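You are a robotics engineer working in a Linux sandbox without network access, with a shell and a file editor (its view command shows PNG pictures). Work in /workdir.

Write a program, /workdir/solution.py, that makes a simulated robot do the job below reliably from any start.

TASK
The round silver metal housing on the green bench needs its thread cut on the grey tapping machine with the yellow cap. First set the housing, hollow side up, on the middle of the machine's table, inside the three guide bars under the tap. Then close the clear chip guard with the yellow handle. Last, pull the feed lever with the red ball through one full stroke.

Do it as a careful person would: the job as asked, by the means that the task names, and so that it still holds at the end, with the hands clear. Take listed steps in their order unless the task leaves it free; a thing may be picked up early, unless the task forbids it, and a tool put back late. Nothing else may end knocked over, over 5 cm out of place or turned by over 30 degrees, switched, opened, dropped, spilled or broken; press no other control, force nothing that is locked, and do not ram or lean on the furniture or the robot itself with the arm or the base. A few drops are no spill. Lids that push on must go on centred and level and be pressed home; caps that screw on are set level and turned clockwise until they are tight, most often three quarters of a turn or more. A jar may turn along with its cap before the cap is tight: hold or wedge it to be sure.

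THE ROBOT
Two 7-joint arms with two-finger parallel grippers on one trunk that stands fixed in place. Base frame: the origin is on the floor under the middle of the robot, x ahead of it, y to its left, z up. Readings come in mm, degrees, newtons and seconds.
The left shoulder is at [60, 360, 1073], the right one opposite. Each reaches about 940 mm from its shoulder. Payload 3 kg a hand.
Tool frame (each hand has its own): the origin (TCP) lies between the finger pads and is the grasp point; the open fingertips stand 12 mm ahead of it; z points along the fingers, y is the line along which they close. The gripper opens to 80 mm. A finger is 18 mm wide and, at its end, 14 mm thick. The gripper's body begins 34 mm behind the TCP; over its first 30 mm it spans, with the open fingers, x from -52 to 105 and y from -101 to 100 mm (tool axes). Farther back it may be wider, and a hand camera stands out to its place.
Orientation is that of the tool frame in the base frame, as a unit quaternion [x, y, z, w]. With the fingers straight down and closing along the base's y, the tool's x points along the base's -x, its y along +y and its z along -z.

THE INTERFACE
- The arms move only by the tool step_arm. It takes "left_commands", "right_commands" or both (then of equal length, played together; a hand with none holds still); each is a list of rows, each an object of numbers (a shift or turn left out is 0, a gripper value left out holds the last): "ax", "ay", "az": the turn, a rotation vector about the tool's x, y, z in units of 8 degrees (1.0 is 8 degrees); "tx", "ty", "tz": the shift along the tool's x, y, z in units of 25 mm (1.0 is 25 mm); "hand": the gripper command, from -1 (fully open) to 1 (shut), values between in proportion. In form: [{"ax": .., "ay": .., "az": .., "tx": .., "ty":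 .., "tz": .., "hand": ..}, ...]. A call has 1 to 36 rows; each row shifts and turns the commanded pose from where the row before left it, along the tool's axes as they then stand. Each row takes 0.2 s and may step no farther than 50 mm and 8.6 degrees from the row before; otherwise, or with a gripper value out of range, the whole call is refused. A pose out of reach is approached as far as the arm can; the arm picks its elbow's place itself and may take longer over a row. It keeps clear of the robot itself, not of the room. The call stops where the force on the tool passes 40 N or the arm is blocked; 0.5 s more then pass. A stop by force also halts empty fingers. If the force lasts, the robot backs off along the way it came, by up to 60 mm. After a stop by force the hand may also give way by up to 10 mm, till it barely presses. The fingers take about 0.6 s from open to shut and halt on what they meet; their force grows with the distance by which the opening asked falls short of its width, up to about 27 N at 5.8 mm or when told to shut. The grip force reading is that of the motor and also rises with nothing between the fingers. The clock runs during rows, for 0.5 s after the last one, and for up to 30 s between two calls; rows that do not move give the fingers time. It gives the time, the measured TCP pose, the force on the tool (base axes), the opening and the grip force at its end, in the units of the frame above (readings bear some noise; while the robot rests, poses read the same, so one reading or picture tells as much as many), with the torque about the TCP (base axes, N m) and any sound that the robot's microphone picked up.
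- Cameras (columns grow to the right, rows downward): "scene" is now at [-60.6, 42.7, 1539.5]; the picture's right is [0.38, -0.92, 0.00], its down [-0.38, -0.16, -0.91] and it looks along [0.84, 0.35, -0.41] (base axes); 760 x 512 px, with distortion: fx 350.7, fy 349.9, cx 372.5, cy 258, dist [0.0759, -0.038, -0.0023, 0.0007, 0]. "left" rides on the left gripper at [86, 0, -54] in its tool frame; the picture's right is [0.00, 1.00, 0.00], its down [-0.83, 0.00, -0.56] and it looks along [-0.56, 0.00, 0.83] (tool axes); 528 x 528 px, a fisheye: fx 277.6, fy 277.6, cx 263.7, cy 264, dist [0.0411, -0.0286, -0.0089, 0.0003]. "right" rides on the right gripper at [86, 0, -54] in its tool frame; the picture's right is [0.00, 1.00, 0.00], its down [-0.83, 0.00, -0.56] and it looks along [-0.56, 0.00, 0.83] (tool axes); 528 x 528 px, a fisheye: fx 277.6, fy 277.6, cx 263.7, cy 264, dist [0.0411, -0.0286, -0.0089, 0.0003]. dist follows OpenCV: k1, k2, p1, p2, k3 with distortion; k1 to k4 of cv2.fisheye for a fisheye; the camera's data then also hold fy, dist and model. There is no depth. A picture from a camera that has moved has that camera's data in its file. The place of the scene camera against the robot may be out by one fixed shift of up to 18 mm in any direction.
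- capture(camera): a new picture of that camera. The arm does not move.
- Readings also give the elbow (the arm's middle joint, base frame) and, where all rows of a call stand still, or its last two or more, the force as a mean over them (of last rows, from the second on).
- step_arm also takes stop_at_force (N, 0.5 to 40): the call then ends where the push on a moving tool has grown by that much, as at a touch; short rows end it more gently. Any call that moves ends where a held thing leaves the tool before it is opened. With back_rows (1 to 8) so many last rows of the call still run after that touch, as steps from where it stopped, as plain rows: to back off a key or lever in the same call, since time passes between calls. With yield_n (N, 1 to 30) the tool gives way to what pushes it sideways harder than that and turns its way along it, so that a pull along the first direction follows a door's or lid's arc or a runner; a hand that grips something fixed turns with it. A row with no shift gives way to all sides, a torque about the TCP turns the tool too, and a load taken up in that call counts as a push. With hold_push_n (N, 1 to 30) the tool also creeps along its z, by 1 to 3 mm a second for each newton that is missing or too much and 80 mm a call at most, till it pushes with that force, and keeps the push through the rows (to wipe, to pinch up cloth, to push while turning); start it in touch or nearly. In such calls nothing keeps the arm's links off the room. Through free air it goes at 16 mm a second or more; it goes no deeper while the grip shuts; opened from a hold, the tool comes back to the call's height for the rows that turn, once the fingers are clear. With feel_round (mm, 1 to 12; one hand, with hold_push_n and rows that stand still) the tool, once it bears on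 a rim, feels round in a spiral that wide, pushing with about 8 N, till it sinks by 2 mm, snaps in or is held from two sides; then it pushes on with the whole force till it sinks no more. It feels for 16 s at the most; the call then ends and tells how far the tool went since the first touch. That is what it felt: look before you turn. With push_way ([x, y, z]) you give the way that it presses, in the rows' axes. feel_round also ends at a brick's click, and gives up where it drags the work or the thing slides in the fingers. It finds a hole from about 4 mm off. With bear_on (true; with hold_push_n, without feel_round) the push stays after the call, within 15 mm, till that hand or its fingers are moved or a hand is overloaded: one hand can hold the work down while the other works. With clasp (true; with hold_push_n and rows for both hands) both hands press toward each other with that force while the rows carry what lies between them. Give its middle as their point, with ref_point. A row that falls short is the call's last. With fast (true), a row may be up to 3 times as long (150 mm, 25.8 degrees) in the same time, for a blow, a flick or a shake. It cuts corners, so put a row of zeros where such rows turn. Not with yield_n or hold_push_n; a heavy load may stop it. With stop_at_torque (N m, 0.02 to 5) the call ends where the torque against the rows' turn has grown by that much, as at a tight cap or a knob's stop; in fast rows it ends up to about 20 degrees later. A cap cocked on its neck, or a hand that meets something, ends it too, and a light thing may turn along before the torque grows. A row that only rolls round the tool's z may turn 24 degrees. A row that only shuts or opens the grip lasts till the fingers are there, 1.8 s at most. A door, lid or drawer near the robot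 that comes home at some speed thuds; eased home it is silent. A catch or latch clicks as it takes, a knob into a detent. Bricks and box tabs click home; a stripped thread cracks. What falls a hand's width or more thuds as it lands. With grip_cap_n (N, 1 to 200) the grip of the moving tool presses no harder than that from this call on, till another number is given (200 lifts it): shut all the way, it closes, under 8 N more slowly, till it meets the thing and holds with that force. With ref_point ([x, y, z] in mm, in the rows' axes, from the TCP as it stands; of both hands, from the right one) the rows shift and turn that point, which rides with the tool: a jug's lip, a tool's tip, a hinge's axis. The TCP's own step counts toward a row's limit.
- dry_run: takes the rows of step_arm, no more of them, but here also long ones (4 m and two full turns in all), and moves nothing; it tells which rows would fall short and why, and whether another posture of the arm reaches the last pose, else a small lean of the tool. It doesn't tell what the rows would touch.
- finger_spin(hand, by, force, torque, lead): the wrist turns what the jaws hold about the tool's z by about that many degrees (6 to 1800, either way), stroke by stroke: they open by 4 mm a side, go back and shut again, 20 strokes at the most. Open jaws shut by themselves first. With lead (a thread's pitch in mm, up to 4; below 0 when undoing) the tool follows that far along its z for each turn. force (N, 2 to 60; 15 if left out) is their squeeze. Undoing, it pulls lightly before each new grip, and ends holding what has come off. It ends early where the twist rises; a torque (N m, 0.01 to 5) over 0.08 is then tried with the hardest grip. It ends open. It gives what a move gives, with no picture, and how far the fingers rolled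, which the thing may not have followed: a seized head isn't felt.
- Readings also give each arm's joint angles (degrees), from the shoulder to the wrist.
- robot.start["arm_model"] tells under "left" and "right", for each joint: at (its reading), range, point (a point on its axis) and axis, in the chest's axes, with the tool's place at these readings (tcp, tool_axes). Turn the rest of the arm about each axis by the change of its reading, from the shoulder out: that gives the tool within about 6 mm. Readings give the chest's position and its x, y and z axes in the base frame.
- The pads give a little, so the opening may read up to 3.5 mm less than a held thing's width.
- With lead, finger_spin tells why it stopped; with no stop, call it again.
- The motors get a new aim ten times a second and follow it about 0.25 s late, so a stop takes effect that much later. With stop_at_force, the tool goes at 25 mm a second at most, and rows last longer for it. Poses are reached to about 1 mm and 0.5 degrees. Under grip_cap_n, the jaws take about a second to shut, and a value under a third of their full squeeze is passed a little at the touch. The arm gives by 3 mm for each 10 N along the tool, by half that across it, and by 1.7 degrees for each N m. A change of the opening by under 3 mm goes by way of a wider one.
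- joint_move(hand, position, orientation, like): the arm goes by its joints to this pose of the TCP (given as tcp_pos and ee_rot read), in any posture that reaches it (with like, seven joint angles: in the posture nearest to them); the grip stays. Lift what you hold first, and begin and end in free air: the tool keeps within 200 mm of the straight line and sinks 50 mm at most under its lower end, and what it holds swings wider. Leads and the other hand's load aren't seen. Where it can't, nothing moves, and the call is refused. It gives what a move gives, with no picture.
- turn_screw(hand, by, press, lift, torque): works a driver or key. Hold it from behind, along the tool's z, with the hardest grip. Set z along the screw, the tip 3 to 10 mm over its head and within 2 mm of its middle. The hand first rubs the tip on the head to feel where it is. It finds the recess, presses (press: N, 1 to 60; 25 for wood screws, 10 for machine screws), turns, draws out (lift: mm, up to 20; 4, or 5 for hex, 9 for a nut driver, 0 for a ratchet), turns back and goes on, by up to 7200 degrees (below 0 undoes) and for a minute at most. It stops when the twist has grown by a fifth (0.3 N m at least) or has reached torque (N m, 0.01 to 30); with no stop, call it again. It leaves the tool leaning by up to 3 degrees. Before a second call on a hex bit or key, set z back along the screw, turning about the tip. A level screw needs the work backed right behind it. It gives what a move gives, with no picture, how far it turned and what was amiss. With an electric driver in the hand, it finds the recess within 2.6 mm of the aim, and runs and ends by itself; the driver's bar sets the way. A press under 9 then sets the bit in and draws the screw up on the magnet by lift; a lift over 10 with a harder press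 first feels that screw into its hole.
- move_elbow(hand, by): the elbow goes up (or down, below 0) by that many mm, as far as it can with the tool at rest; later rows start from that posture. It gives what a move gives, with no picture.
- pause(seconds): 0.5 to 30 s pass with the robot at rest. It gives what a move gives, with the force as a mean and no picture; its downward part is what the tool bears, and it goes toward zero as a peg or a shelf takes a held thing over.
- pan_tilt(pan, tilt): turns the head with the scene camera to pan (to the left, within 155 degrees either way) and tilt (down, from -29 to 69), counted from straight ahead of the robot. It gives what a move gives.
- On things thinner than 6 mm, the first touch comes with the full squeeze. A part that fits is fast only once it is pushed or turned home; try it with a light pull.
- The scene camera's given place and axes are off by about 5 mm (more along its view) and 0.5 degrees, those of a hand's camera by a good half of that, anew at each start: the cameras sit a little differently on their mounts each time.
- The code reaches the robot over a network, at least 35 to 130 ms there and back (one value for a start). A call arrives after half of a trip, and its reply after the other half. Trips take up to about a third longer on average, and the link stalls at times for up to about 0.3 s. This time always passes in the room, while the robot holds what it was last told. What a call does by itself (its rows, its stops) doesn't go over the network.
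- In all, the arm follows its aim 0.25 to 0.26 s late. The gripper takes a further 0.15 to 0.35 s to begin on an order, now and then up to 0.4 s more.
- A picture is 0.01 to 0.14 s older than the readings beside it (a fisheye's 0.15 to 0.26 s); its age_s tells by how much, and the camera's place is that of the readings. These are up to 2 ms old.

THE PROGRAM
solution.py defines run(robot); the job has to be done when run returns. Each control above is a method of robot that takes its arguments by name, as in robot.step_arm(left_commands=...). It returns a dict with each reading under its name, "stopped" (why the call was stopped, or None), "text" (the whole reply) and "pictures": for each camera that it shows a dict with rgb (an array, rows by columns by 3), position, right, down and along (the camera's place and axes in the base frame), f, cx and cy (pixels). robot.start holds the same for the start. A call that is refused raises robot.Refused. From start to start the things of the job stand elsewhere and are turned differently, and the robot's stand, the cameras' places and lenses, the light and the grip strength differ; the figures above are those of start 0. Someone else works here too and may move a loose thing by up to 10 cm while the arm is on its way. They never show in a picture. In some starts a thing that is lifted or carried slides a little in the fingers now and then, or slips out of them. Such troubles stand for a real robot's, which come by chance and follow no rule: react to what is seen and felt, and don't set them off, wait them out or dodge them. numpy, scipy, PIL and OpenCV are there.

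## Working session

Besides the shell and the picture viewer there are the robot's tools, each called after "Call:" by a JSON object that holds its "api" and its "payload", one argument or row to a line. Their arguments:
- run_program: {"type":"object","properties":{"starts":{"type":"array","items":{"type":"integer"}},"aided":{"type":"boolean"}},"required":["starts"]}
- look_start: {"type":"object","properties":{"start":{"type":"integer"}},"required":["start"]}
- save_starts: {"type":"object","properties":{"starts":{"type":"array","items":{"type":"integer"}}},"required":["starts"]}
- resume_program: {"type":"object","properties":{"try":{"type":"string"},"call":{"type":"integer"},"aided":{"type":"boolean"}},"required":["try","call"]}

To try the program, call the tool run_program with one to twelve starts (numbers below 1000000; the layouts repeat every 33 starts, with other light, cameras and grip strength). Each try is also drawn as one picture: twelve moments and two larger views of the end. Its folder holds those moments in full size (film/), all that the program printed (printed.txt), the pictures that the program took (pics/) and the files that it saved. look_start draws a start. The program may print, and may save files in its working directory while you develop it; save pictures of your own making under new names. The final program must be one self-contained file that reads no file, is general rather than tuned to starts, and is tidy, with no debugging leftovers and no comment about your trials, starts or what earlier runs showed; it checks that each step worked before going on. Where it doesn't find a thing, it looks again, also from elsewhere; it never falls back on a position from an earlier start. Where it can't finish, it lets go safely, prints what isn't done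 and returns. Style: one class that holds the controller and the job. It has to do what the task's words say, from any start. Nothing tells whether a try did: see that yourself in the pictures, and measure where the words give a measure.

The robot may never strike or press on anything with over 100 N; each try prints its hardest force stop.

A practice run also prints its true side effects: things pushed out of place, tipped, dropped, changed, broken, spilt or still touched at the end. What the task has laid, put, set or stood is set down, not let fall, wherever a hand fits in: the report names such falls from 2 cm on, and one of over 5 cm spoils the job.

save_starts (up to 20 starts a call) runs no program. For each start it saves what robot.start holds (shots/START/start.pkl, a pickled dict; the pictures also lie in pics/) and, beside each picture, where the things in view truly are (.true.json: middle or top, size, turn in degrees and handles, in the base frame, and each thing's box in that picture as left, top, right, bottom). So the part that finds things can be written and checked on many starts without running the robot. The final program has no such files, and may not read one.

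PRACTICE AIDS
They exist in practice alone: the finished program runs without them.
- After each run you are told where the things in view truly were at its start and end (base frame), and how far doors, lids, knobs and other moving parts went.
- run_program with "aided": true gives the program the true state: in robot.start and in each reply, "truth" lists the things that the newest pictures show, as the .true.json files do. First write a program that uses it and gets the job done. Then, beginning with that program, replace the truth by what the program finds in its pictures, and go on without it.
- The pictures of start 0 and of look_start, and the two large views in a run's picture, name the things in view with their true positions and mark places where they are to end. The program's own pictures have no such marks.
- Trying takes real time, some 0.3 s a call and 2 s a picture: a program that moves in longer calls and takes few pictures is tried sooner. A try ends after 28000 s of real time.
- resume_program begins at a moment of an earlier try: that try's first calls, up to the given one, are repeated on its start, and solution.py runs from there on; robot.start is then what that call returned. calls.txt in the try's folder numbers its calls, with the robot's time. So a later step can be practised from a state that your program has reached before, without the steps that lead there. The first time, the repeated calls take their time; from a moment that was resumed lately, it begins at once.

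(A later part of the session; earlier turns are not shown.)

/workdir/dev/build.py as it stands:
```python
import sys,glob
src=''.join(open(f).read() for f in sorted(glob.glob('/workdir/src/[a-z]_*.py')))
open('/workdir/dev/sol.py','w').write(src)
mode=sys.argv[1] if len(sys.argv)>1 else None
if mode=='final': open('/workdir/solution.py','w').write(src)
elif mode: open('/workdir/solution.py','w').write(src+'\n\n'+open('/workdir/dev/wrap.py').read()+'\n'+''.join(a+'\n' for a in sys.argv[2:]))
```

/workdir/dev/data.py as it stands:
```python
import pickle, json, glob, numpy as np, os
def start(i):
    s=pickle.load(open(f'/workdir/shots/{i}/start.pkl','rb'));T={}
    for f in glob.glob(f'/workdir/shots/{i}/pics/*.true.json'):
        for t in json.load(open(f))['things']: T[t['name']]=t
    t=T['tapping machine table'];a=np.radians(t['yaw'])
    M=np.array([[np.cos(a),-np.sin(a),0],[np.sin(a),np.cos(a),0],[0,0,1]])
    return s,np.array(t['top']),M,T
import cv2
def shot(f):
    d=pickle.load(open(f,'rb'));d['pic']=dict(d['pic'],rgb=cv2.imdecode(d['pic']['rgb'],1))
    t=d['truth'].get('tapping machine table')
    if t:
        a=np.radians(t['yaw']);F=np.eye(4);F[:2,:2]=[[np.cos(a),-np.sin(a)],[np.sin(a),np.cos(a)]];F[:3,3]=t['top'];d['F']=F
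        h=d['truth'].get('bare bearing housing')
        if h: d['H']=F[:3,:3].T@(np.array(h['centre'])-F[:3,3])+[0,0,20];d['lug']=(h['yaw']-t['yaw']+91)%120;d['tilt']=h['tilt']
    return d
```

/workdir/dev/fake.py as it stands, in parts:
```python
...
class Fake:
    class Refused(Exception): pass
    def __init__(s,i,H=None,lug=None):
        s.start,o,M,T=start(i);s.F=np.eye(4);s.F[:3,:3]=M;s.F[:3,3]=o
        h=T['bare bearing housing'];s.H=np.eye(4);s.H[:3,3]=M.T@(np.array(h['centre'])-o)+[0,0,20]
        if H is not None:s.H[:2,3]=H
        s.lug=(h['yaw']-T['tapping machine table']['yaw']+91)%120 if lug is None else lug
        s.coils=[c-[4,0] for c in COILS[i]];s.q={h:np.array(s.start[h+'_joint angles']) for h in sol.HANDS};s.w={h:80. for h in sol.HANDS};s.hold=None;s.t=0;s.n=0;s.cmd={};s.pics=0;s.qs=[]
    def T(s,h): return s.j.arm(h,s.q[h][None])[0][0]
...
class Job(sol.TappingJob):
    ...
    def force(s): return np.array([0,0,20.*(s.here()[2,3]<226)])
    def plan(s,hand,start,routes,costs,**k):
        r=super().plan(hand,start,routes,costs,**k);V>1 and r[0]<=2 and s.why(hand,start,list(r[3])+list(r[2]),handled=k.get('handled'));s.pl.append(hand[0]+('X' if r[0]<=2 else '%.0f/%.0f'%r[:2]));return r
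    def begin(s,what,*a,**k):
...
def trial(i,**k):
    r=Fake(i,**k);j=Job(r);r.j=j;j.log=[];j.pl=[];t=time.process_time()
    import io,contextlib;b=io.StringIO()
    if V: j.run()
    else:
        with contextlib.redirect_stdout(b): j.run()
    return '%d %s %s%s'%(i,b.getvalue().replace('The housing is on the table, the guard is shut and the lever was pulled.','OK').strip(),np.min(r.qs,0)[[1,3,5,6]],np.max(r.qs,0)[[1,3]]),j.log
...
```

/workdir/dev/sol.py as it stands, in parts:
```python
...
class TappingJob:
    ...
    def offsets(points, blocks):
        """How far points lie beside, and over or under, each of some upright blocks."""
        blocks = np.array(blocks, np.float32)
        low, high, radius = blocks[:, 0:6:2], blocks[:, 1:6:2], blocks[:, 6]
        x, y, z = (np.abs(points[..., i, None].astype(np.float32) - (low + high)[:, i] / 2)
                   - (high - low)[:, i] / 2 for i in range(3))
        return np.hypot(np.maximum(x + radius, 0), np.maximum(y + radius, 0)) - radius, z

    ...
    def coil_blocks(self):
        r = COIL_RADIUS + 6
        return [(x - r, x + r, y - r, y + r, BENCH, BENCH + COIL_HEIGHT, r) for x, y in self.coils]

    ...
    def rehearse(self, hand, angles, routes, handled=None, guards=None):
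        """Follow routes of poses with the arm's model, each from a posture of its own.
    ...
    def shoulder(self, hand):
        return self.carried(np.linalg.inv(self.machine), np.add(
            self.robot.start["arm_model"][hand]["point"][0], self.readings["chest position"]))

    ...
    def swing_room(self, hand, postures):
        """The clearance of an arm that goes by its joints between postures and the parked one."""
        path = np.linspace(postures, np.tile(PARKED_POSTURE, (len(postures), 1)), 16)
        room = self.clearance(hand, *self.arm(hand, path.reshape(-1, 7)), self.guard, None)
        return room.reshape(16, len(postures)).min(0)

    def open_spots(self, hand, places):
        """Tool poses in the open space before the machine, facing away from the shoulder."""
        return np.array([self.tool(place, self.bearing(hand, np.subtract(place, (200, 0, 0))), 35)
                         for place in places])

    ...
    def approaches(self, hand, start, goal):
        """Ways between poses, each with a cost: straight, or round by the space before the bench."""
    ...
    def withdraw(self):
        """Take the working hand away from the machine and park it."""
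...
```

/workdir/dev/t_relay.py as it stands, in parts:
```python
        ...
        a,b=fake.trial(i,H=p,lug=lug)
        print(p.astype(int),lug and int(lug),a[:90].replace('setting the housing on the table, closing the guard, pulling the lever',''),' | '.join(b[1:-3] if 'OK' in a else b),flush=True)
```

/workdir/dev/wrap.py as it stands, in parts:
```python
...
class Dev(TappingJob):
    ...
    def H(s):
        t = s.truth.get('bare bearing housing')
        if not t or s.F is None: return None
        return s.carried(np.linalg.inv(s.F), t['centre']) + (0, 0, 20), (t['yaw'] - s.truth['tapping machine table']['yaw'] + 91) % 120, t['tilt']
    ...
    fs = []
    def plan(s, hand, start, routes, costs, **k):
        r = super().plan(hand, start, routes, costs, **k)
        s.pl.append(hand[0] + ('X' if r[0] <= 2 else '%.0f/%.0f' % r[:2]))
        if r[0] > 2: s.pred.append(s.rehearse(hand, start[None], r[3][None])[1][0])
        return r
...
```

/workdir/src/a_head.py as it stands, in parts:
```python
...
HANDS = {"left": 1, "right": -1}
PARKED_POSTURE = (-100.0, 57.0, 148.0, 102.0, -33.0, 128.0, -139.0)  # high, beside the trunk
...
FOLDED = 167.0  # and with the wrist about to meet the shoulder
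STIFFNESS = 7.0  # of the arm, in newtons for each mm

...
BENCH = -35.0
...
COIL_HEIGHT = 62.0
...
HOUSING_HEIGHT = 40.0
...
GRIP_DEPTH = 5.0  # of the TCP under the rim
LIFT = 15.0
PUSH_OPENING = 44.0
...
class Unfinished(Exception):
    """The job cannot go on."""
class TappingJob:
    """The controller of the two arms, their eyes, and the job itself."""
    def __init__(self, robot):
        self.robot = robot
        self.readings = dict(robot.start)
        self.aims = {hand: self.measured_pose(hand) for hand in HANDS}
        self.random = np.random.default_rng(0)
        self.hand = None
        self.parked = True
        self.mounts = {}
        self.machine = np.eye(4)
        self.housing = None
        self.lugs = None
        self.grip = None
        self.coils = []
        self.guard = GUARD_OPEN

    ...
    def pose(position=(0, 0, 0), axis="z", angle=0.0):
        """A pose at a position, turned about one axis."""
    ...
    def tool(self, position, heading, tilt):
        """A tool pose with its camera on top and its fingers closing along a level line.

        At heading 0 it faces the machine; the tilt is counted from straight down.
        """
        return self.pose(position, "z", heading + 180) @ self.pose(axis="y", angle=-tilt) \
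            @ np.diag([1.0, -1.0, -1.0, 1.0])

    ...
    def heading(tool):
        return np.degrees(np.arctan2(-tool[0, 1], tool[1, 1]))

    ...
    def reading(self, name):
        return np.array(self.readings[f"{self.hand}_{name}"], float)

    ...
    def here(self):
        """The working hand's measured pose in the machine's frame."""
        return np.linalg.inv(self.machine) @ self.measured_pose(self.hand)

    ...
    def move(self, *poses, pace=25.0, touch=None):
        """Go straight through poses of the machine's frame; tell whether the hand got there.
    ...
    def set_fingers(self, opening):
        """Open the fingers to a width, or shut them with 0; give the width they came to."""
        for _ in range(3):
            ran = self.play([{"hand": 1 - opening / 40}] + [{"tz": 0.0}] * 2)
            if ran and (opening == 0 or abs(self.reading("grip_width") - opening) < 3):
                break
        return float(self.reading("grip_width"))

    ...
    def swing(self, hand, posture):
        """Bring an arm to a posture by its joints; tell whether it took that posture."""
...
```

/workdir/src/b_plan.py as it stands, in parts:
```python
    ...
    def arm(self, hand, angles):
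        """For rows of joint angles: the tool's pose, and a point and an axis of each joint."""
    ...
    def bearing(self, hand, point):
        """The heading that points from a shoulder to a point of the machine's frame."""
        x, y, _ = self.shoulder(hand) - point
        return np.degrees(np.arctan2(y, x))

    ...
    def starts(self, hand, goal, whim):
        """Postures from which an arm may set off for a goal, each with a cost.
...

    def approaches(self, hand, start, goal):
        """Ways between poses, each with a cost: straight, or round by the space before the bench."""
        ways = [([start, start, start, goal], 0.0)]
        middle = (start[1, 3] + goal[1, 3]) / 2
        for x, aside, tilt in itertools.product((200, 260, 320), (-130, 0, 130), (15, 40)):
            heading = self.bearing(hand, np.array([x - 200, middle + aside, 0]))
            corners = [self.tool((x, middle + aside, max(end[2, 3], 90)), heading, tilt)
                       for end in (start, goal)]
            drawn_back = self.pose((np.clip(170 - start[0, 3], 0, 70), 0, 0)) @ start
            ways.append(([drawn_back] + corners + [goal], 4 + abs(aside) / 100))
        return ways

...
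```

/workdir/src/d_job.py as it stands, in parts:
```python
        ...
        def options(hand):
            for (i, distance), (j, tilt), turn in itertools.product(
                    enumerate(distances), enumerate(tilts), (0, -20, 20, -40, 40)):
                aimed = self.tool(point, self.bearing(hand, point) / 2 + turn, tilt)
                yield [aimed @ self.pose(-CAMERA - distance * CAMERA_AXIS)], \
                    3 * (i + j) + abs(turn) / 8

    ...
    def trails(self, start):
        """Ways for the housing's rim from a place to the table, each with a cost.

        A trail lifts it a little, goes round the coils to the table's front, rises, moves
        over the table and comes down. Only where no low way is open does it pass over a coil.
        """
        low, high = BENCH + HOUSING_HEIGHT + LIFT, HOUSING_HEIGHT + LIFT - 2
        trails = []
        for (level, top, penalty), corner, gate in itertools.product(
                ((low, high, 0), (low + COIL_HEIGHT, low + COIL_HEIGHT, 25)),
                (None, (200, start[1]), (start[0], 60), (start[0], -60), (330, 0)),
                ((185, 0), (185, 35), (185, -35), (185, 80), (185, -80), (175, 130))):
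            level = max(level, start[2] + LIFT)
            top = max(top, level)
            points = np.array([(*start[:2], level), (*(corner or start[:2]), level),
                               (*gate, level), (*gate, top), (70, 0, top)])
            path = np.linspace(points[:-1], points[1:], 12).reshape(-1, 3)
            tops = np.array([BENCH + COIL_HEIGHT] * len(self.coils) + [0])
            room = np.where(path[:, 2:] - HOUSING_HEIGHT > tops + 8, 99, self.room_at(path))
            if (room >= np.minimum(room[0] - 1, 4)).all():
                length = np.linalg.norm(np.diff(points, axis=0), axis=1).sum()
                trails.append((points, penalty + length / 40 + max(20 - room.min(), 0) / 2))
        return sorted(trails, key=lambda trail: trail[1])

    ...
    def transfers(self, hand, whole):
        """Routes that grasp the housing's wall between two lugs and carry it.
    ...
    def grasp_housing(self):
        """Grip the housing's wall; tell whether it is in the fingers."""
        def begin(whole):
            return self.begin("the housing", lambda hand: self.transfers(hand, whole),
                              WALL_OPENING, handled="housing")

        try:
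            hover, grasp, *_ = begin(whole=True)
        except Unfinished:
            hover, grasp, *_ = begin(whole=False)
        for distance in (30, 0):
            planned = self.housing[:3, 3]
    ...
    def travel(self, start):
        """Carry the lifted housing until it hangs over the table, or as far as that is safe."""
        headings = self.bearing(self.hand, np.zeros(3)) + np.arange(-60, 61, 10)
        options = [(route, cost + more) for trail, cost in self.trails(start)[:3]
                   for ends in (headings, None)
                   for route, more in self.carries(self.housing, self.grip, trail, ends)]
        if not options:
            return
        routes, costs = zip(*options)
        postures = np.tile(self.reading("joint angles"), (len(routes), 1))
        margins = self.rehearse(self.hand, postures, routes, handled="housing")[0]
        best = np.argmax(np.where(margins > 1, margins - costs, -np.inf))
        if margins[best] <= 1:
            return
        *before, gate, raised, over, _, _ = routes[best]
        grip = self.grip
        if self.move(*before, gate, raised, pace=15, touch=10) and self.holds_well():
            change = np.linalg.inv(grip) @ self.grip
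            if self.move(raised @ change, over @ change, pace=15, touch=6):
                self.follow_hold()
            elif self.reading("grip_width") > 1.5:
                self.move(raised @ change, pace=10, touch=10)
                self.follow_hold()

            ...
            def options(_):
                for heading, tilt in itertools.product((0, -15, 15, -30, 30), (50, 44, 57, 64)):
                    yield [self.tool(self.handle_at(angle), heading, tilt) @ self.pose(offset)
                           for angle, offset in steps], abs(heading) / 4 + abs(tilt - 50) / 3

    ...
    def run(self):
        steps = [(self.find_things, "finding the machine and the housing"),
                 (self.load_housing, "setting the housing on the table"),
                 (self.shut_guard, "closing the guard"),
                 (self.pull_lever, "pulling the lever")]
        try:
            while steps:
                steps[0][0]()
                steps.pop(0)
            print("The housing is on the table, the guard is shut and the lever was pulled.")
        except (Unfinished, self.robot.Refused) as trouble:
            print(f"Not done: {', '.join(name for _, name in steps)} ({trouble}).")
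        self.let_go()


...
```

```bash
cd /workdir; python3 - <<'EOF'
p='src/d_job.py';s=open(p).read()
old=s[s.index('        low, high = BENCH + HOUSING_HEIGHT + LIFT'):s.index('            level = max(level, start[2] + LIFT)')]
new='''        low, high = BENCH + HOUSING_HEIGHT + LIFT, HOUSING_HEIGHT + LIFT
        gates = [(185, 0), (185, 35), (185, -35), (185, 80), (185, -80), (175, 130)]
        trails = []
        for (level, top, penalty), corner, gate in itertools.product(
                ((low, high, 0), (low + COIL_HEIGHT, low + COIL_HEIGHT, 25)),
                (None, (200, start[1]), (start[0], 60), (start[0], -60), (330, 0)),
                gates + [start[:2]] * bool(start[2] > HOUSING_HEIGHT - 5)):
'''
s=s.replace(old,new);open(p,'w').write(s)
p='src/a_head.py';s=open(p).read()
s=s.replace("LIFT = 15.0","LIFT = 13.0");open(p,'w').write(s)
p='dev/fake.py';s=open(p).read()
s=s.replace("def __init__(s,i,H=None,lug=None):","def __init__(s,i,H=None,lug=None,stand=None):")
s=s.replace("        if H is not None:s.H[:2,3]=H\n","        if H is not None:s.H[:2,3]=H\n        if stand: s.F=np.linalg.inv(sol.TappingJob.pose((stand[0],stand[1],-835),'z',180-stand[2]))\n")
open(p,'w').write(s)
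EOF
python3 dev/build.py; cd dev; cat > t_stand.py <<'EOF'
import numpy as np, sys, fake, sol
rng=np.random.default_rng(int(sys.argv[1]));yaw=int(sys.argv[2])
for Y in map(int,sys.argv[3:]):
    for X in (875,925):
        r=fake.Fake(1,stand=(X,Y,yaw));j=fake.Job(r);j.machine=r.F;j.coils=r.coils
        S=[j.shoulder(h) for h in sol.HANDS]
        while 1:
            p=rng.uniform((180,-60),(340,300))
            if j.offsets(np.array([*p,0]),j.coil_blocks()+[sol.TABLE])[0].min()>62 and min(np.hypot(*(s[:2]-p)) for s in S)<800: break
        a,b=fake.trial(1,H=p,lug=rng.uniform(0,120),stand=(X,Y,yaw))
        print((X,Y,yaw),[s[:2].astype(int).tolist() for s in S],p.astype(int),a.split('[')[0][:150].replace('setting the housing on the table, ','').replace('closing the guard, ','').replace('pulling the lever','').replace('\n',' '),' | '.join(x for x in b if 'X' in x or not 'OK' in a)[:170],flush=True)
EOF
export OMP_NUM_THREADS=1 OPENBLAS_NUM_THREADS=1; (timeout 2400 python3 t_stand.py 1 45 -400 -300 -200 -100 0 100 > f1.txt 2>&1 & timeout 2400 python3 t_stand.py 2 -45 -100 0 100 200 300 400 500 > f2.txt 2>&1; wait); cat f1.txt f2.txt
```

```text
Still running in the background as job /tmp/bash_jobs.1000/2bf18d080f62 (pid 4805).
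```

View /workdir/runs/018_start38/film.png

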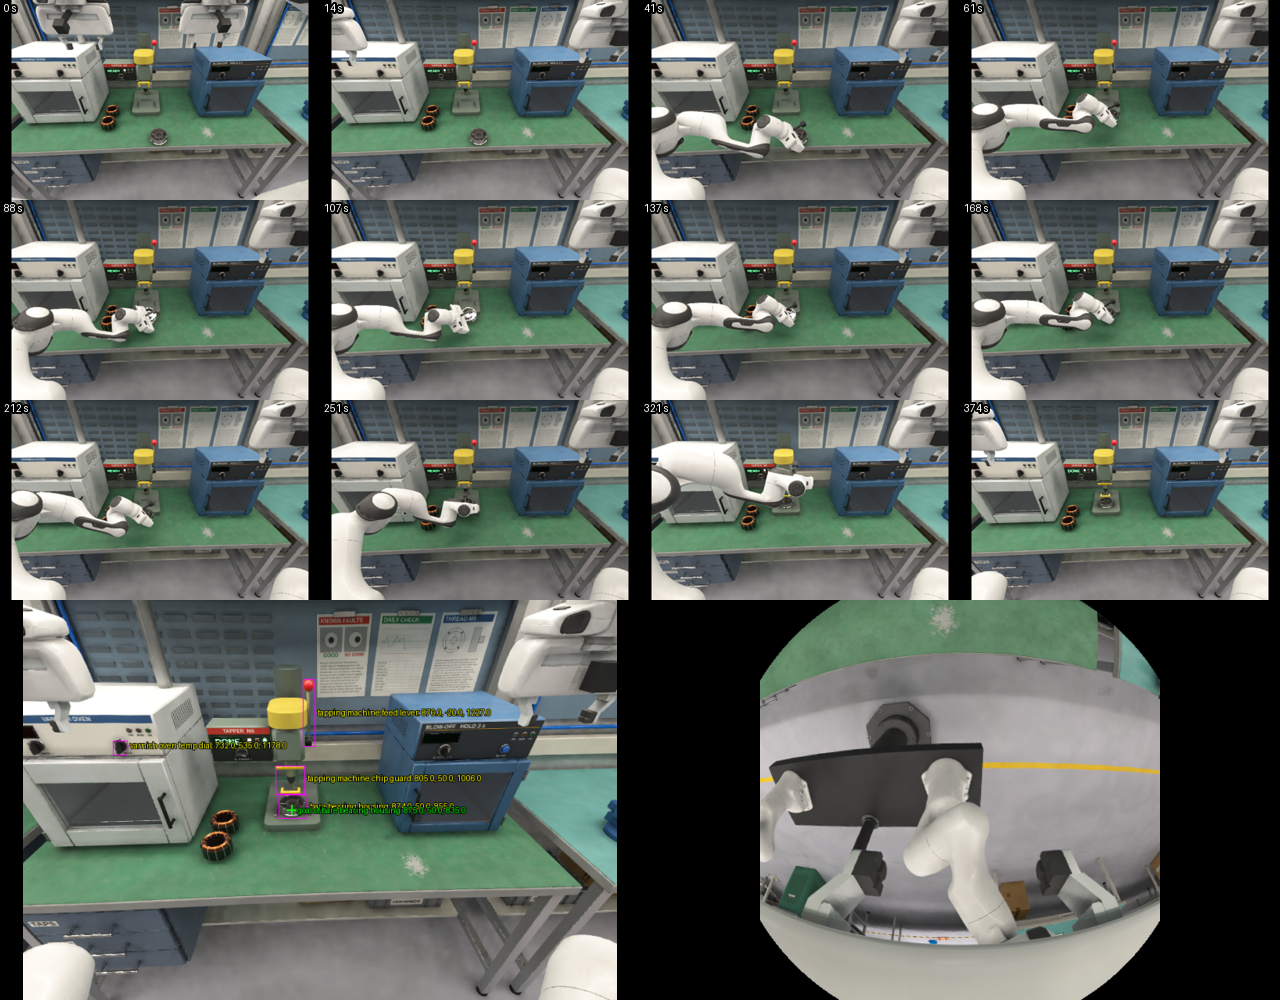

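```bash
cd /workdir/dev; cat f1.txt f2.txt | cut -c1-260
```

```text
(875, -400, 45) [[578, -612], [1087, -103]] [229  92] 1 OK  H lX lX lX l5/13 rX rX rX
(925, -400, 45) [[628, -612], [1137, -103]] [266  58] 1 Not done:  (no arm has a clear way to the lever).  @table l30/2 | @H l30/2 | H l3/14 l2/14 l9/13 | push l20/9 | guard l15/10 | lever lX lX lX lX rX rX rX
(875, -300, 45) [[578, -512], [1087, -3]] [228 103] 1 OK  H lX lX lX l3/14 rX rX rX
(925, -300, 45) [[628, -512], [1137, -3]] [244  13] 1 OK  H lX lX lX l10/14
(875, -200, 45) [[578, -412], [1087, 96]] [300  40] 1 OK  H lX lX lX l3/18 rX rX rX
(925, -200, 45) [[628, -412], [1137, 96]] [336 286] 1 OK  H lX lX lX lX rX rX rX | H lX lX lX lX rX rX rX rX | H lX lX lX l5/13 lX rX rX rX rX
(875, -100, 45) [[578, -312], [1087, 196]] [266  39] 1 Not done:  (the housing did not come to stand on the table's middle).  @table l30/5 | @H l30/2 | H lX lX lX lX rX rX rX | H l29/47 | H lX lX lX lX rX rX rX | H l28/45 | H lX lX lX lX rX rX rX | H l28/45 | 
(925, -100, 45) [[628, -312], [1137, 196]] [335 125] 1 OK  
(875, 0, 45) [[578, -212], [1087, 296]] [279 219] 1 OK  H l6/15 l6/15 l6/20 lX rX rX rX
(925, 0, 45) [[628, -212], [1137, 296]] [326 -45] 1 OK  
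(875, 100, 45) [[578, -112], [1087, 396]] [253 -37] 1 OK  H l3/18 l2/20 lX lX rX rX rX
(925, 100, 45) [[628, -112], [1137, 396]] [316 153] 1 OK  
(875, -100, -45) [[1087, -396], [578, 112]] [221  47] 1 OK  H lX lX lX lX lX rX rX rX | H lX lX lX lX r6/48 r14/57 | H r6/18 r3/18 r5/16 r5/16 r4/18 lX lX lX lX
(925, -100, -45) [[1137, -396], [628, 112]] [194 156] 1 OK  
(875, 0, -45) [[1087, -296], [578, 212]] [210 -40] 1 Not done:  (the arm found no clear way back from the machine). The hand stays  @table r30/5 | @H r29/8 | H r7/9 | push rX r24/14
(925, 0, -45) [[1137, -296], [628, 212]] [285 142] 1 OK  
(875, 100, -45) [[1087, -196], [578, 312]] [249 180] 1 OK  
(925, 100, -45) [[1137, -196], [628, 312]] [281 288] 1 OK  H rX r3/29 r2/23 r3/27 rX lX lX lX lX
(875, 200, -45) [[1087, -96], [578, 412]] [242   7] 1 OK  H rX rX r17/17
(925, 200, -45) [[1137, -96], [628, 412]] [261 260] 1 OK  H rX r3/17 r11/21
(875, 300, -45) [[1087, 3], [578, 512]] [230 272] 1 OK  H rX rX rX rX lX lX lX | H rX rX rX r27/54 | H r6/13 rX rX r11/11
(925, 300, -45) [[1137, 3], [628, 512]] [291 -21] 1 OK  H rX rX r7/13 r8/14
(875, 400, -45) [[1087, 103], [578, 612]] [212 258] 1 OK  H rX rX rX r4/24 lX lX lX
(925, 400, -45) [[1137, 103], [628, 612]] [315 171] 1 OK  
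(875, 500, -45) [[1087, 203], [578, 712]] [262 153] 1 OK  H r6/20 r5/17 r7/14 rX lX lX lX
(925, 500, -45) [[1137, 203], [628, 712]] [250 261] 1 OK  H rX rX r2/18 r9/22
```

```bash
cd /workdir/dev; cat > t_w.py <<'EOF'
import numpy as np, fake, sol, itertools
fake.V=1
def wd(s):
    if not s.parked:
        start=s.here();print('WITHDRAW from',start[:3,3],s.heading(start),s.reading('joint angles'))
        places = itertools.product((280, 340, 420), (-150, 0, 150), (340, 480))
        ways=np.array([w for spot in s.open_spots(s.hand, places) for w,c in s.approaches(s.hand,start,spot)])
        m,p=s.rehearse(s.hand,np.tile(s.reading('joint angles'),(len(ways),1)),ways);sr=s.swing_room(s.hand,p)
        print(np.sort(m)[-5:],sr[np.argsort(m)[-5:]],np.sort(np.minimum(m,sr-50))[-3:])
        if np.minimum(m,sr-50).max()<0: s.why(s.hand,s.reading('joint angles'),list(ways[np.minimum(m,sr-50).argmax()]))
    sol.TappingJob.withdraw(s)
fake.Job.withdraw=wd
import sys
for lug in map(float,sys.argv[1:]): fake.trial(1,H=(210,-40),lug=lug,stand=(875,0,-45))
EOF
export OMP_NUM_THREADS=1 OPENBLAS_NUM_THREADS=1; (python3 t_w.py 10 50 > f1.txt 2>&1 & python3 t_w.py 80 105 > f2.txt 2>&1; wait); cat f1.txt f2.txt | grep -v "view of\|^the guard\|^the lever" | cut -c1-150 | head -60
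```

```text
the housing right ['r10/10'] [119.   9.  73.] hd 20 65 tilt 41 [-103.   66.   86.  162. -130.   67.  -79.]
  move failed None [107. -17.  34.] goal [107. -17.  23.] [ -74.   38.   37.  121. -125.  -21. -123.]
the housing on the table right ['r15/0'] [82.  0. 72.] hd -0 -0 tilt 56 [-110.   70.   85.  159. -144.   81.  -71.]
The housing is on the table, the guard is shut and the lever was pulled.
WITHDRAW from [177. -96. 383.] -5.924879977191637 [-107.   46.  129.  146. -119.   94.  -70.]
[30. 30. 30. 30. 30.] [112. 108. 118. 114. 110.] [30. 30. 30.]
the housing right ['r10/11'] [119.   9.  73.] hd -22 65 tilt 41 [ -77.   62.   87.  144. -106.   94.  -44.]
  move failed None [107. -17.  34.] goal [107. -17.  23.] [ -77.   40.   41.  119. -135.  -19. -114.]
the housing on the table right ['r21/5'] [ 81. -14.  72.] hd -10 -10 tilt 62 [ -97.   66.   85.  157. -140.   97.  -59.]
The housing is on the table, the guard is shut and the lever was pulled.
WITHDRAW from [177. -96. 383.] -5.924879977191553 [-108.   45.  130.  146. -119.   94.  -70.]
[30. 30. 30. 30. 30.] [116. 111. 121. 118. 113.] [30. 30. 30.]
the housing right ['r10/10'] [119.   9.  73.] hd 6 65 tilt 41 [ -93.   64.   88.  158. -122.   78.  -66.]
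  move failed None [107. -17.  34.] goal [107. -17.  23.] [ -75.   39.   39.  120. -129.  -20. -119.]
the housing on the table right ['r15/0'] [82.  0. 72.] hd -0 -0 tilt 56 [-110.   67.   86.  159. -143.   79.  -69.]
The housing is on the table, the guard is shut and the lever was pulled.
WITHDRAW from [177. -96. 383.] -5.924879977191652 [-110.   43.  131.  146. -118.   92.  -69.]
[30. 30. 30. 30. 30.] [124. 120. 131. 128. 122.] [30. 30. 30.]
the housing right ['r10/10'] [119.   9.  73.] hd 20 65 tilt 41 [-103.   66.   86.  162. -130.   67.  -79.]
  move failed None [107. -17.  34.] goal [107. -17.  23.] [ -74.   38.   37.  121. -125.  -21. -123.]
the housing on the table right ['r15/0'] [82.  0. 72.] hd -0 -0 tilt 56 [-110.   70.   85.  159. -144.   81.  -71.]
The housing is on the table, the guard is shut and the lever was pulled.
WITHDRAW from [177. -96. 383.] -5.924879977191637 [-107.   46.  129.  146. -119.   94.  -70.]
[30. 30. 30. 30. 30.] [112. 108. 118. 114. 110.] [30. 30. 30.]
```

```bash
cd /workdir/dev; cat > t_rng.py <<'EOF'
import numpy as np, sys, fake, sol
rng=np.random.default_rng(int(sys.argv[1]));yaw=int(sys.argv[2])
for Y in map(int,sys.argv[3:]):
    for X in (875,925):
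        r=fake.Fake(1,stand=(X,Y,yaw));j=fake.Job(r);j.machine=r.F;j.coils=r.coils
        S=[j.shoulder(h) for h in sol.HANDS]
        while 1:
            p=rng.uniform((180,-60),(340,300))
            if j.offsets(np.array([*p,0]),j.coil_blocks()+[sol.TABLE])[0].min()>62 and min(np.hypot(*(s[:2]-p)) for s in S)<800: break
        print(X,Y,p.round(3).tolist(),rng.uniform(0,120))
EOF
python3 t_rng.py 2 -45 -100 0 | sed -n 3p | tee /tmp/a.txt; python3 t_rng.py 1 45 -400 -300 -200 -100 | sed -n 7p; export OMP_NUM_THREADS=1; python3 t_w.py $(awk '{print $NF}' /tmp/a.txt) | cut -c1-150 | head -30
```

```text
875 0 [210.064, -40.147] 32.99632414872457
875 -100 [266.596, 39.681] 19.278241053015222
a view of the table right ['r30/5'] [ 212. -102.  157.] hd -29 -29 tilt 78 [ -59.   44.   85.  139. -103.  120.  -36.]
a view of the housing right ['r29/8'] [248. -56.  82.] hd -23 -23 tilt 34 [-91.  66.  98. 152. -98.  94. -50.]
the housing right ['r7/9'] [119.   9.  73.] hd 48 65 tilt 41 [-118.   66.   79.  163. -135.   38. -113.]
  move failed None [125. -17.  34.] goal [125. -17.  23.] [ -74.   35.   35.  129. -110.  -21. -139.]
WITHDRAW from [136.  14.  72.] 70.16490377214032 [ -74.   26.   31.  131. -114.  -28. -132.]
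[-95. -95. -93. -93. -92.] [ 96. 124.  82. 129.  88.] [-93. -93. -92.]
  margin [-92.]
    [153.  14.  72.] 20 [ -78.   25.   34.  136. -110.  -27. -137.]
    [182.   4.  74.] 30 [ -91.   21.   48.  151.  -82.  -22. -162.]
    [209. -21.  80.] 37 [ -77.    8.   47.  165.  -40.  -29. -177.]
    [234. -45.  85.] 38 [ -63.    2.   51.  170.   -7.  -31. -180.]
    [260. -68.  90.] 50 [ -51.    1.   63.  168.   38.  -31. -192.]
    [260. -68. 135.] 31 [ -37.  -17.   43.  171.   14.  -16. -170.]
    [260. -68. 181.] 44 [ -26.  -27.   30.  171.   10.   -5. -169.]
    [260. -68. 226.] 46 [ -22.  -35.   24.  168.   11.    6. -170.]
    [260. -68. 272.] 54 [ -21.  -41.   22.  165.   11.   16. -172.]
    [260. -68. 317.] 77 [ -21.  -45.   20.  160.   10.   24. -173.]
    [265. -88. 340.] 98 [ -20.  -44.   20.  155.   10.   29. -173.]
    [ 275. -129.  340.] 116 [ -19.  -38.   23.  150.   10.   31. -172.]
    [153.  14.  72.] 20 [ -78.   25.   34.  136. -110.  -27. -137.]
Not done: setting the housing on the table, closing the guard, pulling the lever (the arm found no clear way back from the machine).
WITHDRAW from [136.  14.  72.] 70.16490377214032 [ -74.   26.   31.  131. -114.  -28. -132.]
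[-95. -95. -93. -93. -92.] [ 96. 124.  82. 129.  88.] [-93. -93. -92.]
  margin [-92.]
    [153.  14.  72.] 20 [ -78.   25.   34.  136. -110.  -27. -137.]
    [182.   4.  74.] 30 [ -91.   21.   48.  151.  -82.  -22. -162.]
    [209. -21.  80.] 37 [ -77.    8.   47.  165.  -40.  -29. -177.]
    [234. -45.  85.] 38 [ -63.    2.   51.  170.   -7.  -31. -180.]
    [260. -68.  90.] 50 [ -51.    1.   63.  168.   38.  -31. -192.]
    [260. -68. 135.] 31 [ -37.  -17.   43.  171.   14.  -16. -170.]
```

```bash
cd /workdir; python3 - <<'EOF'
p='src/b_plan.py';s=open(p).read()
old=s[s.index('    def approaches(self'):]
new='''    def approaches(self, hand, start, goal, whim):
        """Ways between poses, each with a cost.

        They go straight, round by the space before the machine, or, with a whim, by chance.
        """
        ways = [([start, start, start, goal], 0.0)]
        middle = (start[1, 3] + goal[1, 3]) / 2
        drawn_back = self.pose((np.clip(170 - start[0, 3], 0, 70), 0, 0)) @ start
        for x, aside, tilt in itertools.product((200, 260, 320), (-130, 0, 130), (15, 40)):
            heading = self.bearing(hand, np.array([x - 200, middle + aside, 0]))
            corners = [self.tool((x, middle + aside, max(end[2, 3], 90)), heading, tilt)
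                       for end in (start, goal)]
            ways.append(([drawn_back, *corners, goal], 4 + abs(aside) / 100))
        for _ in range(2 * whim):
            corners = [self.tool(end[:3, 3] + self.random.uniform((0, -120, -20), (140, 120, 50)),
                                 self.heading(end) * self.random.uniform(0, 1)
                                 + self.random.uniform(-30, 30), self.random.uniform(10, 65))
                       for end in (start, start, goal)]
            ways.append(([*corners, goal], 8.0))
        return ways

    @staticmethod
    def worth(margin, cost):
        """How good a route is: a margin counts for it, and a slim one much against it."""
        return margin - cost - 50 * np.maximum(MARGIN - margin, 0)

    def plan(self, hand, start, routes, costs, whim, **scene):
        """The best of some routes from a posture: its margin and cost, itself and the way to it."""
        postures = self.rehearse(hand, np.tile(start, (len(routes), 1)), routes[:, :1])[1]
        ranked = np.argsort(-self.worth(self.rehearse(hand, postures, routes, **scene)[0], costs))
        pose = np.linalg.inv(self.machine) @ self.arm(hand, start[None])[0][0]
        routes, ways, costs = (np.array(column) for column in zip(*(
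            (routes[index], way, costs[index] + cost)
            for index in np.concatenate([ranked[:4], ranked[4:40:4]])
            for way, cost in self.approaches(hand, pose, routes[index, 0], whim))))
        before, postures = self.rehearse(hand, np.tile(start, (len(ways), 1)), ways)
        margin = np.minimum(before + 3, self.rehearse(hand, postures, routes, **scene)[0])
        best = self.worth(margin, costs).argmax()
        return margin[best], costs[best], routes[best], ways[best]

    def plans(self, options, whim, **scene):
        """Feasible plans for a task, until one has room to spare; the working hand's come first.

        Options gives, for a hand, pairs of a route and its cost; whim adds chance to the choice.
        A plan is its worth, the hand, the posture to swing to if any, the way and the route.
        """
        for hand in sorted(HANDS, key=lambda name: name != self.hand):
            pairs = list(options(hand))
            if not pairs:
                continue
            routes, costs = (np.array(column) for column in zip(*pairs))
            costs = costs + self.random.uniform(0, whim, len(costs))
            for start, extra in self.starts(hand, routes[costs.argmin(), 0], whim):
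                margin, cost, route, way = self.plan(hand, start, routes, costs, whim, **scene)
                if margin > self.least_margin:
                    yield self.worth(margin, cost + extra), hand, start if extra else None, \\
                        way, route
                if margin > MARGIN + 5:
                    return

    def begin(self, what, options, opening=None, tries=4, **scene):
        """Take a hand to the start of the best route for a task, and give that route.

        Each time that no plan is found, a little less room is asked for.
        """
        for attempt in range(tries):
            plans = list(self.plans(options, 10 * min(attempt, 2), **scene))
            if not plans:
                self.least_margin = max(self.least_margin - 2, MARGIN - 8)
                continue
            _, hand, posture, way, route = max(plans, key=lambda plan: plan[0])
            if posture is not None:
                self.withdraw()
                if not self.swing(hand, posture):
                    self.swing(hand, PARKED_POSTURE)
                    continue
                self.hand, self.parked = hand, False
            if self.move(*way):
                if opening is not None:
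                    self.set_fingers(opening)
                return list(route)
        raise Unfinished(f"no arm has a clear way to {what}")

    def withdraw(self):
        """Take the working hand away from the machine and park it."""
        if self.parked:
            return
        places = list(itertools.product((280, 340, 420), (-150, 0, 150), (340, 480)))
        for whim, least in ((0, 0), (10, 0), (20, 0), (20, -10), (20, -10)):
            start = self.here()
            ways, costs = (np.array(column) for column in zip(*(
                (way, cost + np.linalg.norm((spot - start)[:3, 3]) / 50)
                for spot in self.open_spots(self.hand, places)
                for way, cost in self.approaches(self.hand, start, spot, whim))))
            margin, postures = self.rehearse(
                self.hand, np.tile(self.reading("joint angles"), (len(ways), 1)), ways)
            margin = np.minimum(margin, self.swing_room(self.hand, postures) - 45)
            best = self.worth(margin, costs).argmax()
            if margin[best] > least and self.move(*ways[best]):
                self.swing(self.hand, PARKED_POSTURE)
                self.parked = True
                return
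        raise Unfinished("the arm found no clear way back from the machine")
'''
s=s.replace(old,new);open(p,'w').write(s)
p='src/a_head.py';s=open(p).read()
s=s.replace("STIFFNESS =","MARGIN = 2.0  # the room to ask for beyond the balls that cover the arm\nSTIFFNESS =")
s=s.replace("        self.parked = True\n","        self.parked = True\n        self.least_margin = MARGIN\n");open(p,'w').write(s)
p='src/d_job.py';s=open(p).read()
s=s.replace('''        def begin(whole):
            return self.begin("the housing", lambda hand: self.transfers(hand, whole),
                              WALL_OPENING, handled="housing")

        try:
            hover, grasp, *_ = begin(whole=True)
        except Unfinished:
            hover, grasp, *_ = begin(whole=False)
''','''        def begin(whole, tries):
            return self.begin("the housing", lambda hand: self.transfers(hand, whole),
                              WALL_OPENING, tries, handled="housing")

        try:
            hover, grasp, *_ = begin(whole=True, tries=2)
        except Unfinished:
            hover, grasp, *_ = begin(whole=False, tries=4)
''')
old=s[s.index('        routes, costs = zip(*options)\n'):s.index('        *before, gate, raised')]
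new='''        routes, costs = (np.array(column) for column in zip(*options))
        postures = np.tile(self.reading("joint angles"), (len(routes), 1))
        margins = self.rehearse(self.hand, postures, routes, handled="housing")[0] + 1
        feasible = margins > self.least_margin
        if not feasible.any():
            return
        best = np.argmax(np.where(feasible, np.minimum(2 * margins, margins + 10) - costs, -np.inf))
'''
s=s.replace(old,new);open(p,'w').write(s)
p='dev/fake.py';s=open(p).read()
s=s.replace("def plan(s,hand,start,routes,costs,**k):\n        r=super().plan(hand,start,routes,costs,**k)","def plan(s,hand,start,routes,costs,whim,**k):\n        r=super().plan(hand,start,routes,costs,whim,**k)").replace("'X' if r[0]<=2","'X' if r[0]<=s.least_margin");open(p,'w').write(s)
p='dev/wrap.py';s=open(p).read()
s=s.replace("def plan(s, hand, start, routes, costs, **k):\n        r = super().plan(hand, start, routes, costs, **k)","def plan(s, hand, start, routes, costs, whim, **k):\n        r = super().plan(hand, start, routes, costs, whim, **k)").replace("r[0] <= 2","r[0] <= s.least_margin").replace("r[0] > 2","r[0] > s.least_margin");open(p,'w').write(s)
EOF
python3 dev/build.py; cd dev; cat > t_two.py <<'EOF'
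import fake,sys,time
t=time.time()
a,b=fake.trial(1,**eval(sys.argv[1]));print(a,' | '.join(b)[:900],'%.0f s'%(time.time()-t))
EOF
export OMP_NUM_THREADS=1 OPENBLAS_NUM_THREADS=1; (timeout 560 python3 t_two.py "dict(H=(210,-40),lug=33,stand=(875,0,-45))" > f1.txt 2>&1 & timeout 560 python3 t_two.py "dict(H=(266.6,39.7),lug=19.3,stand=(875,-100,45))" > f2.txt 2>&1; wait); cat f1.txt f2.txt
```

```text
1 Not done: setting the housing on the table, closing the guard, pulling the lever (the arm found no clear way back from the machine). [  17.  128.  -28. -187.][ 75. 165.] @table r30/5 | @H r29/8 | H r7/9 | push rX r24/14 65 s
1 OK [   4.  106.   27. -145.][ 79. 153.] @table l30/5 | @H l30/2 | H lX lX lX lX rX rX rX lX l1/34 lX lX rX rX rX | push l12/4 | guard lX l17/8 | lever l29/2 | @lamps l27/2 67 s
```

```bash
cd /workdir/dev; cat > t_w2.py <<'EOF'
import numpy as np, fake, sol, itertools
r=fake.Fake(1,H=(78,0),stand=(875,0,-45));s=fake.Job(r);s.machine=r.F;s.coils=r.coils;s.housing=s.pose((78,0,40));s.hand='right'
q=np.array([-74.,26,31,131,-114,-28,-132]);start=np.linalg.inv(s.machine)@s.arm('right',q[None])[0][0];print(start[:3,3])
rng=np.random.default_rng(0);N=1500
P=rng.uniform((0,-160,-20,-30,10),(160,160,80,100,65),(N,5))
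W=np.array([[s.tool(start[:3,3]+p[:3],p[3],p[4])] for p in P])
m,qq=s.rehearse('right',np.tile(q,(N,1)),W);print((m>0).mean(),np.sort(m)[-3:])
ok=np.where(m>0)[0];G=s.open_spots('right',[(280,-150,340),(340,0,340),(280,0,480)])
for g in G:
    m2,q2=s.rehearse('right',qq[ok],np.array([[s.pose((0,0,g[2,3]-w[0][2,3]))@w[0],g] for w in W[ok]]));print(g[:3,3],(m2>0).sum())
    for k in np.argsort(-np.minimum(m2,m[ok]))[:4]: print('  ',P[ok[k]],'%.0f %.0f'%(m[ok[k]],m2[k]),qq[ok[k]],q2[k])
EOF
python3 t_w2.py
```

```text
[135.  15.  73.]
0.066 [15. 15. 16.]
[ 280. -150.  340.] 0
   [60. -9.  2. 16. 22.] 4 -21 [-132.   11.  105.  156.  -68.   12. -114.] [-131.   41.  144.  144.  -52.   47. -128.]
   [ 87. -32.   7. -27.  11.] 1 -21 [-127.   14.  114.  152.  -41.   35.  -87.] [-122.   45.  138.  143.  -58.   52. -124.]
   [  63. -117.   -9.   38.   41.] 4 -65 [ -30.   14.   29.  158.   16.  -33. -194.] [   9.  -33.   -2.  147.  -19.   33. -151.]
   [  90. -136.   12.   41.   35.] 0 -70 [ -26.    5.   31.  158.   24.  -18. -197.] [ -15.  -35.   21.  148.    6.   32. -169.]
[340.   0. 340.] 0
   [60. -9.  2. 16. 22.] 4 -21 [-132.   11.  105.  156.  -68.   12. -114.] [-146.   72.  158.  162.  -48.   66. -128.]
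   [ 87. -32.   7. -27.  11.] 1 -21 [-127.   14.  114.  152.  -41.   35.  -87.] [-136.   76.  153.  161.  -55.   74. -122.]
   [  63. -117.   -9.   38.   41.] 4 -134 [ -30.   14.   29.  158.   16.  -33. -194.] [   3.  -67.   -2.  165.  -18.   50. -151.]
   [ 119. -116.   -1.   39.   34.] 5 -137 [ -32.    4.   40.  163.   28.  -21. -196.] [ -12.  -68.   11.  166.    2.   48. -166.]
[280.   0. 480.] 0
   [60. -9.  2. 16. 22.] 4 -20 [-132.   11.  105.  156.  -68.   12. -114.] [-142.   60.  158.  136.  -44.   76. -135.]
   [ 87. -32.   7. -27.  11.] 1 -21 [-127.   14.  114.  152.  -41.   35.  -87.] [-130.   64.  154.  135.  -52.   84. -129.]
   [  63. -117.   -9.   38.   41.] 4 -105 [ -30.   14.   29.  158.   16.  -33. -194.] [   3.  -53.   -5.  139.  -18.   62. -155.]
   [ 119. -116.   -1.   39.   34.] 5 -106 [ -32.    4.   40.  163.   28.  -21. -196.] [ -16.  -53.    6.  139.   -1.   59. -169.]
```

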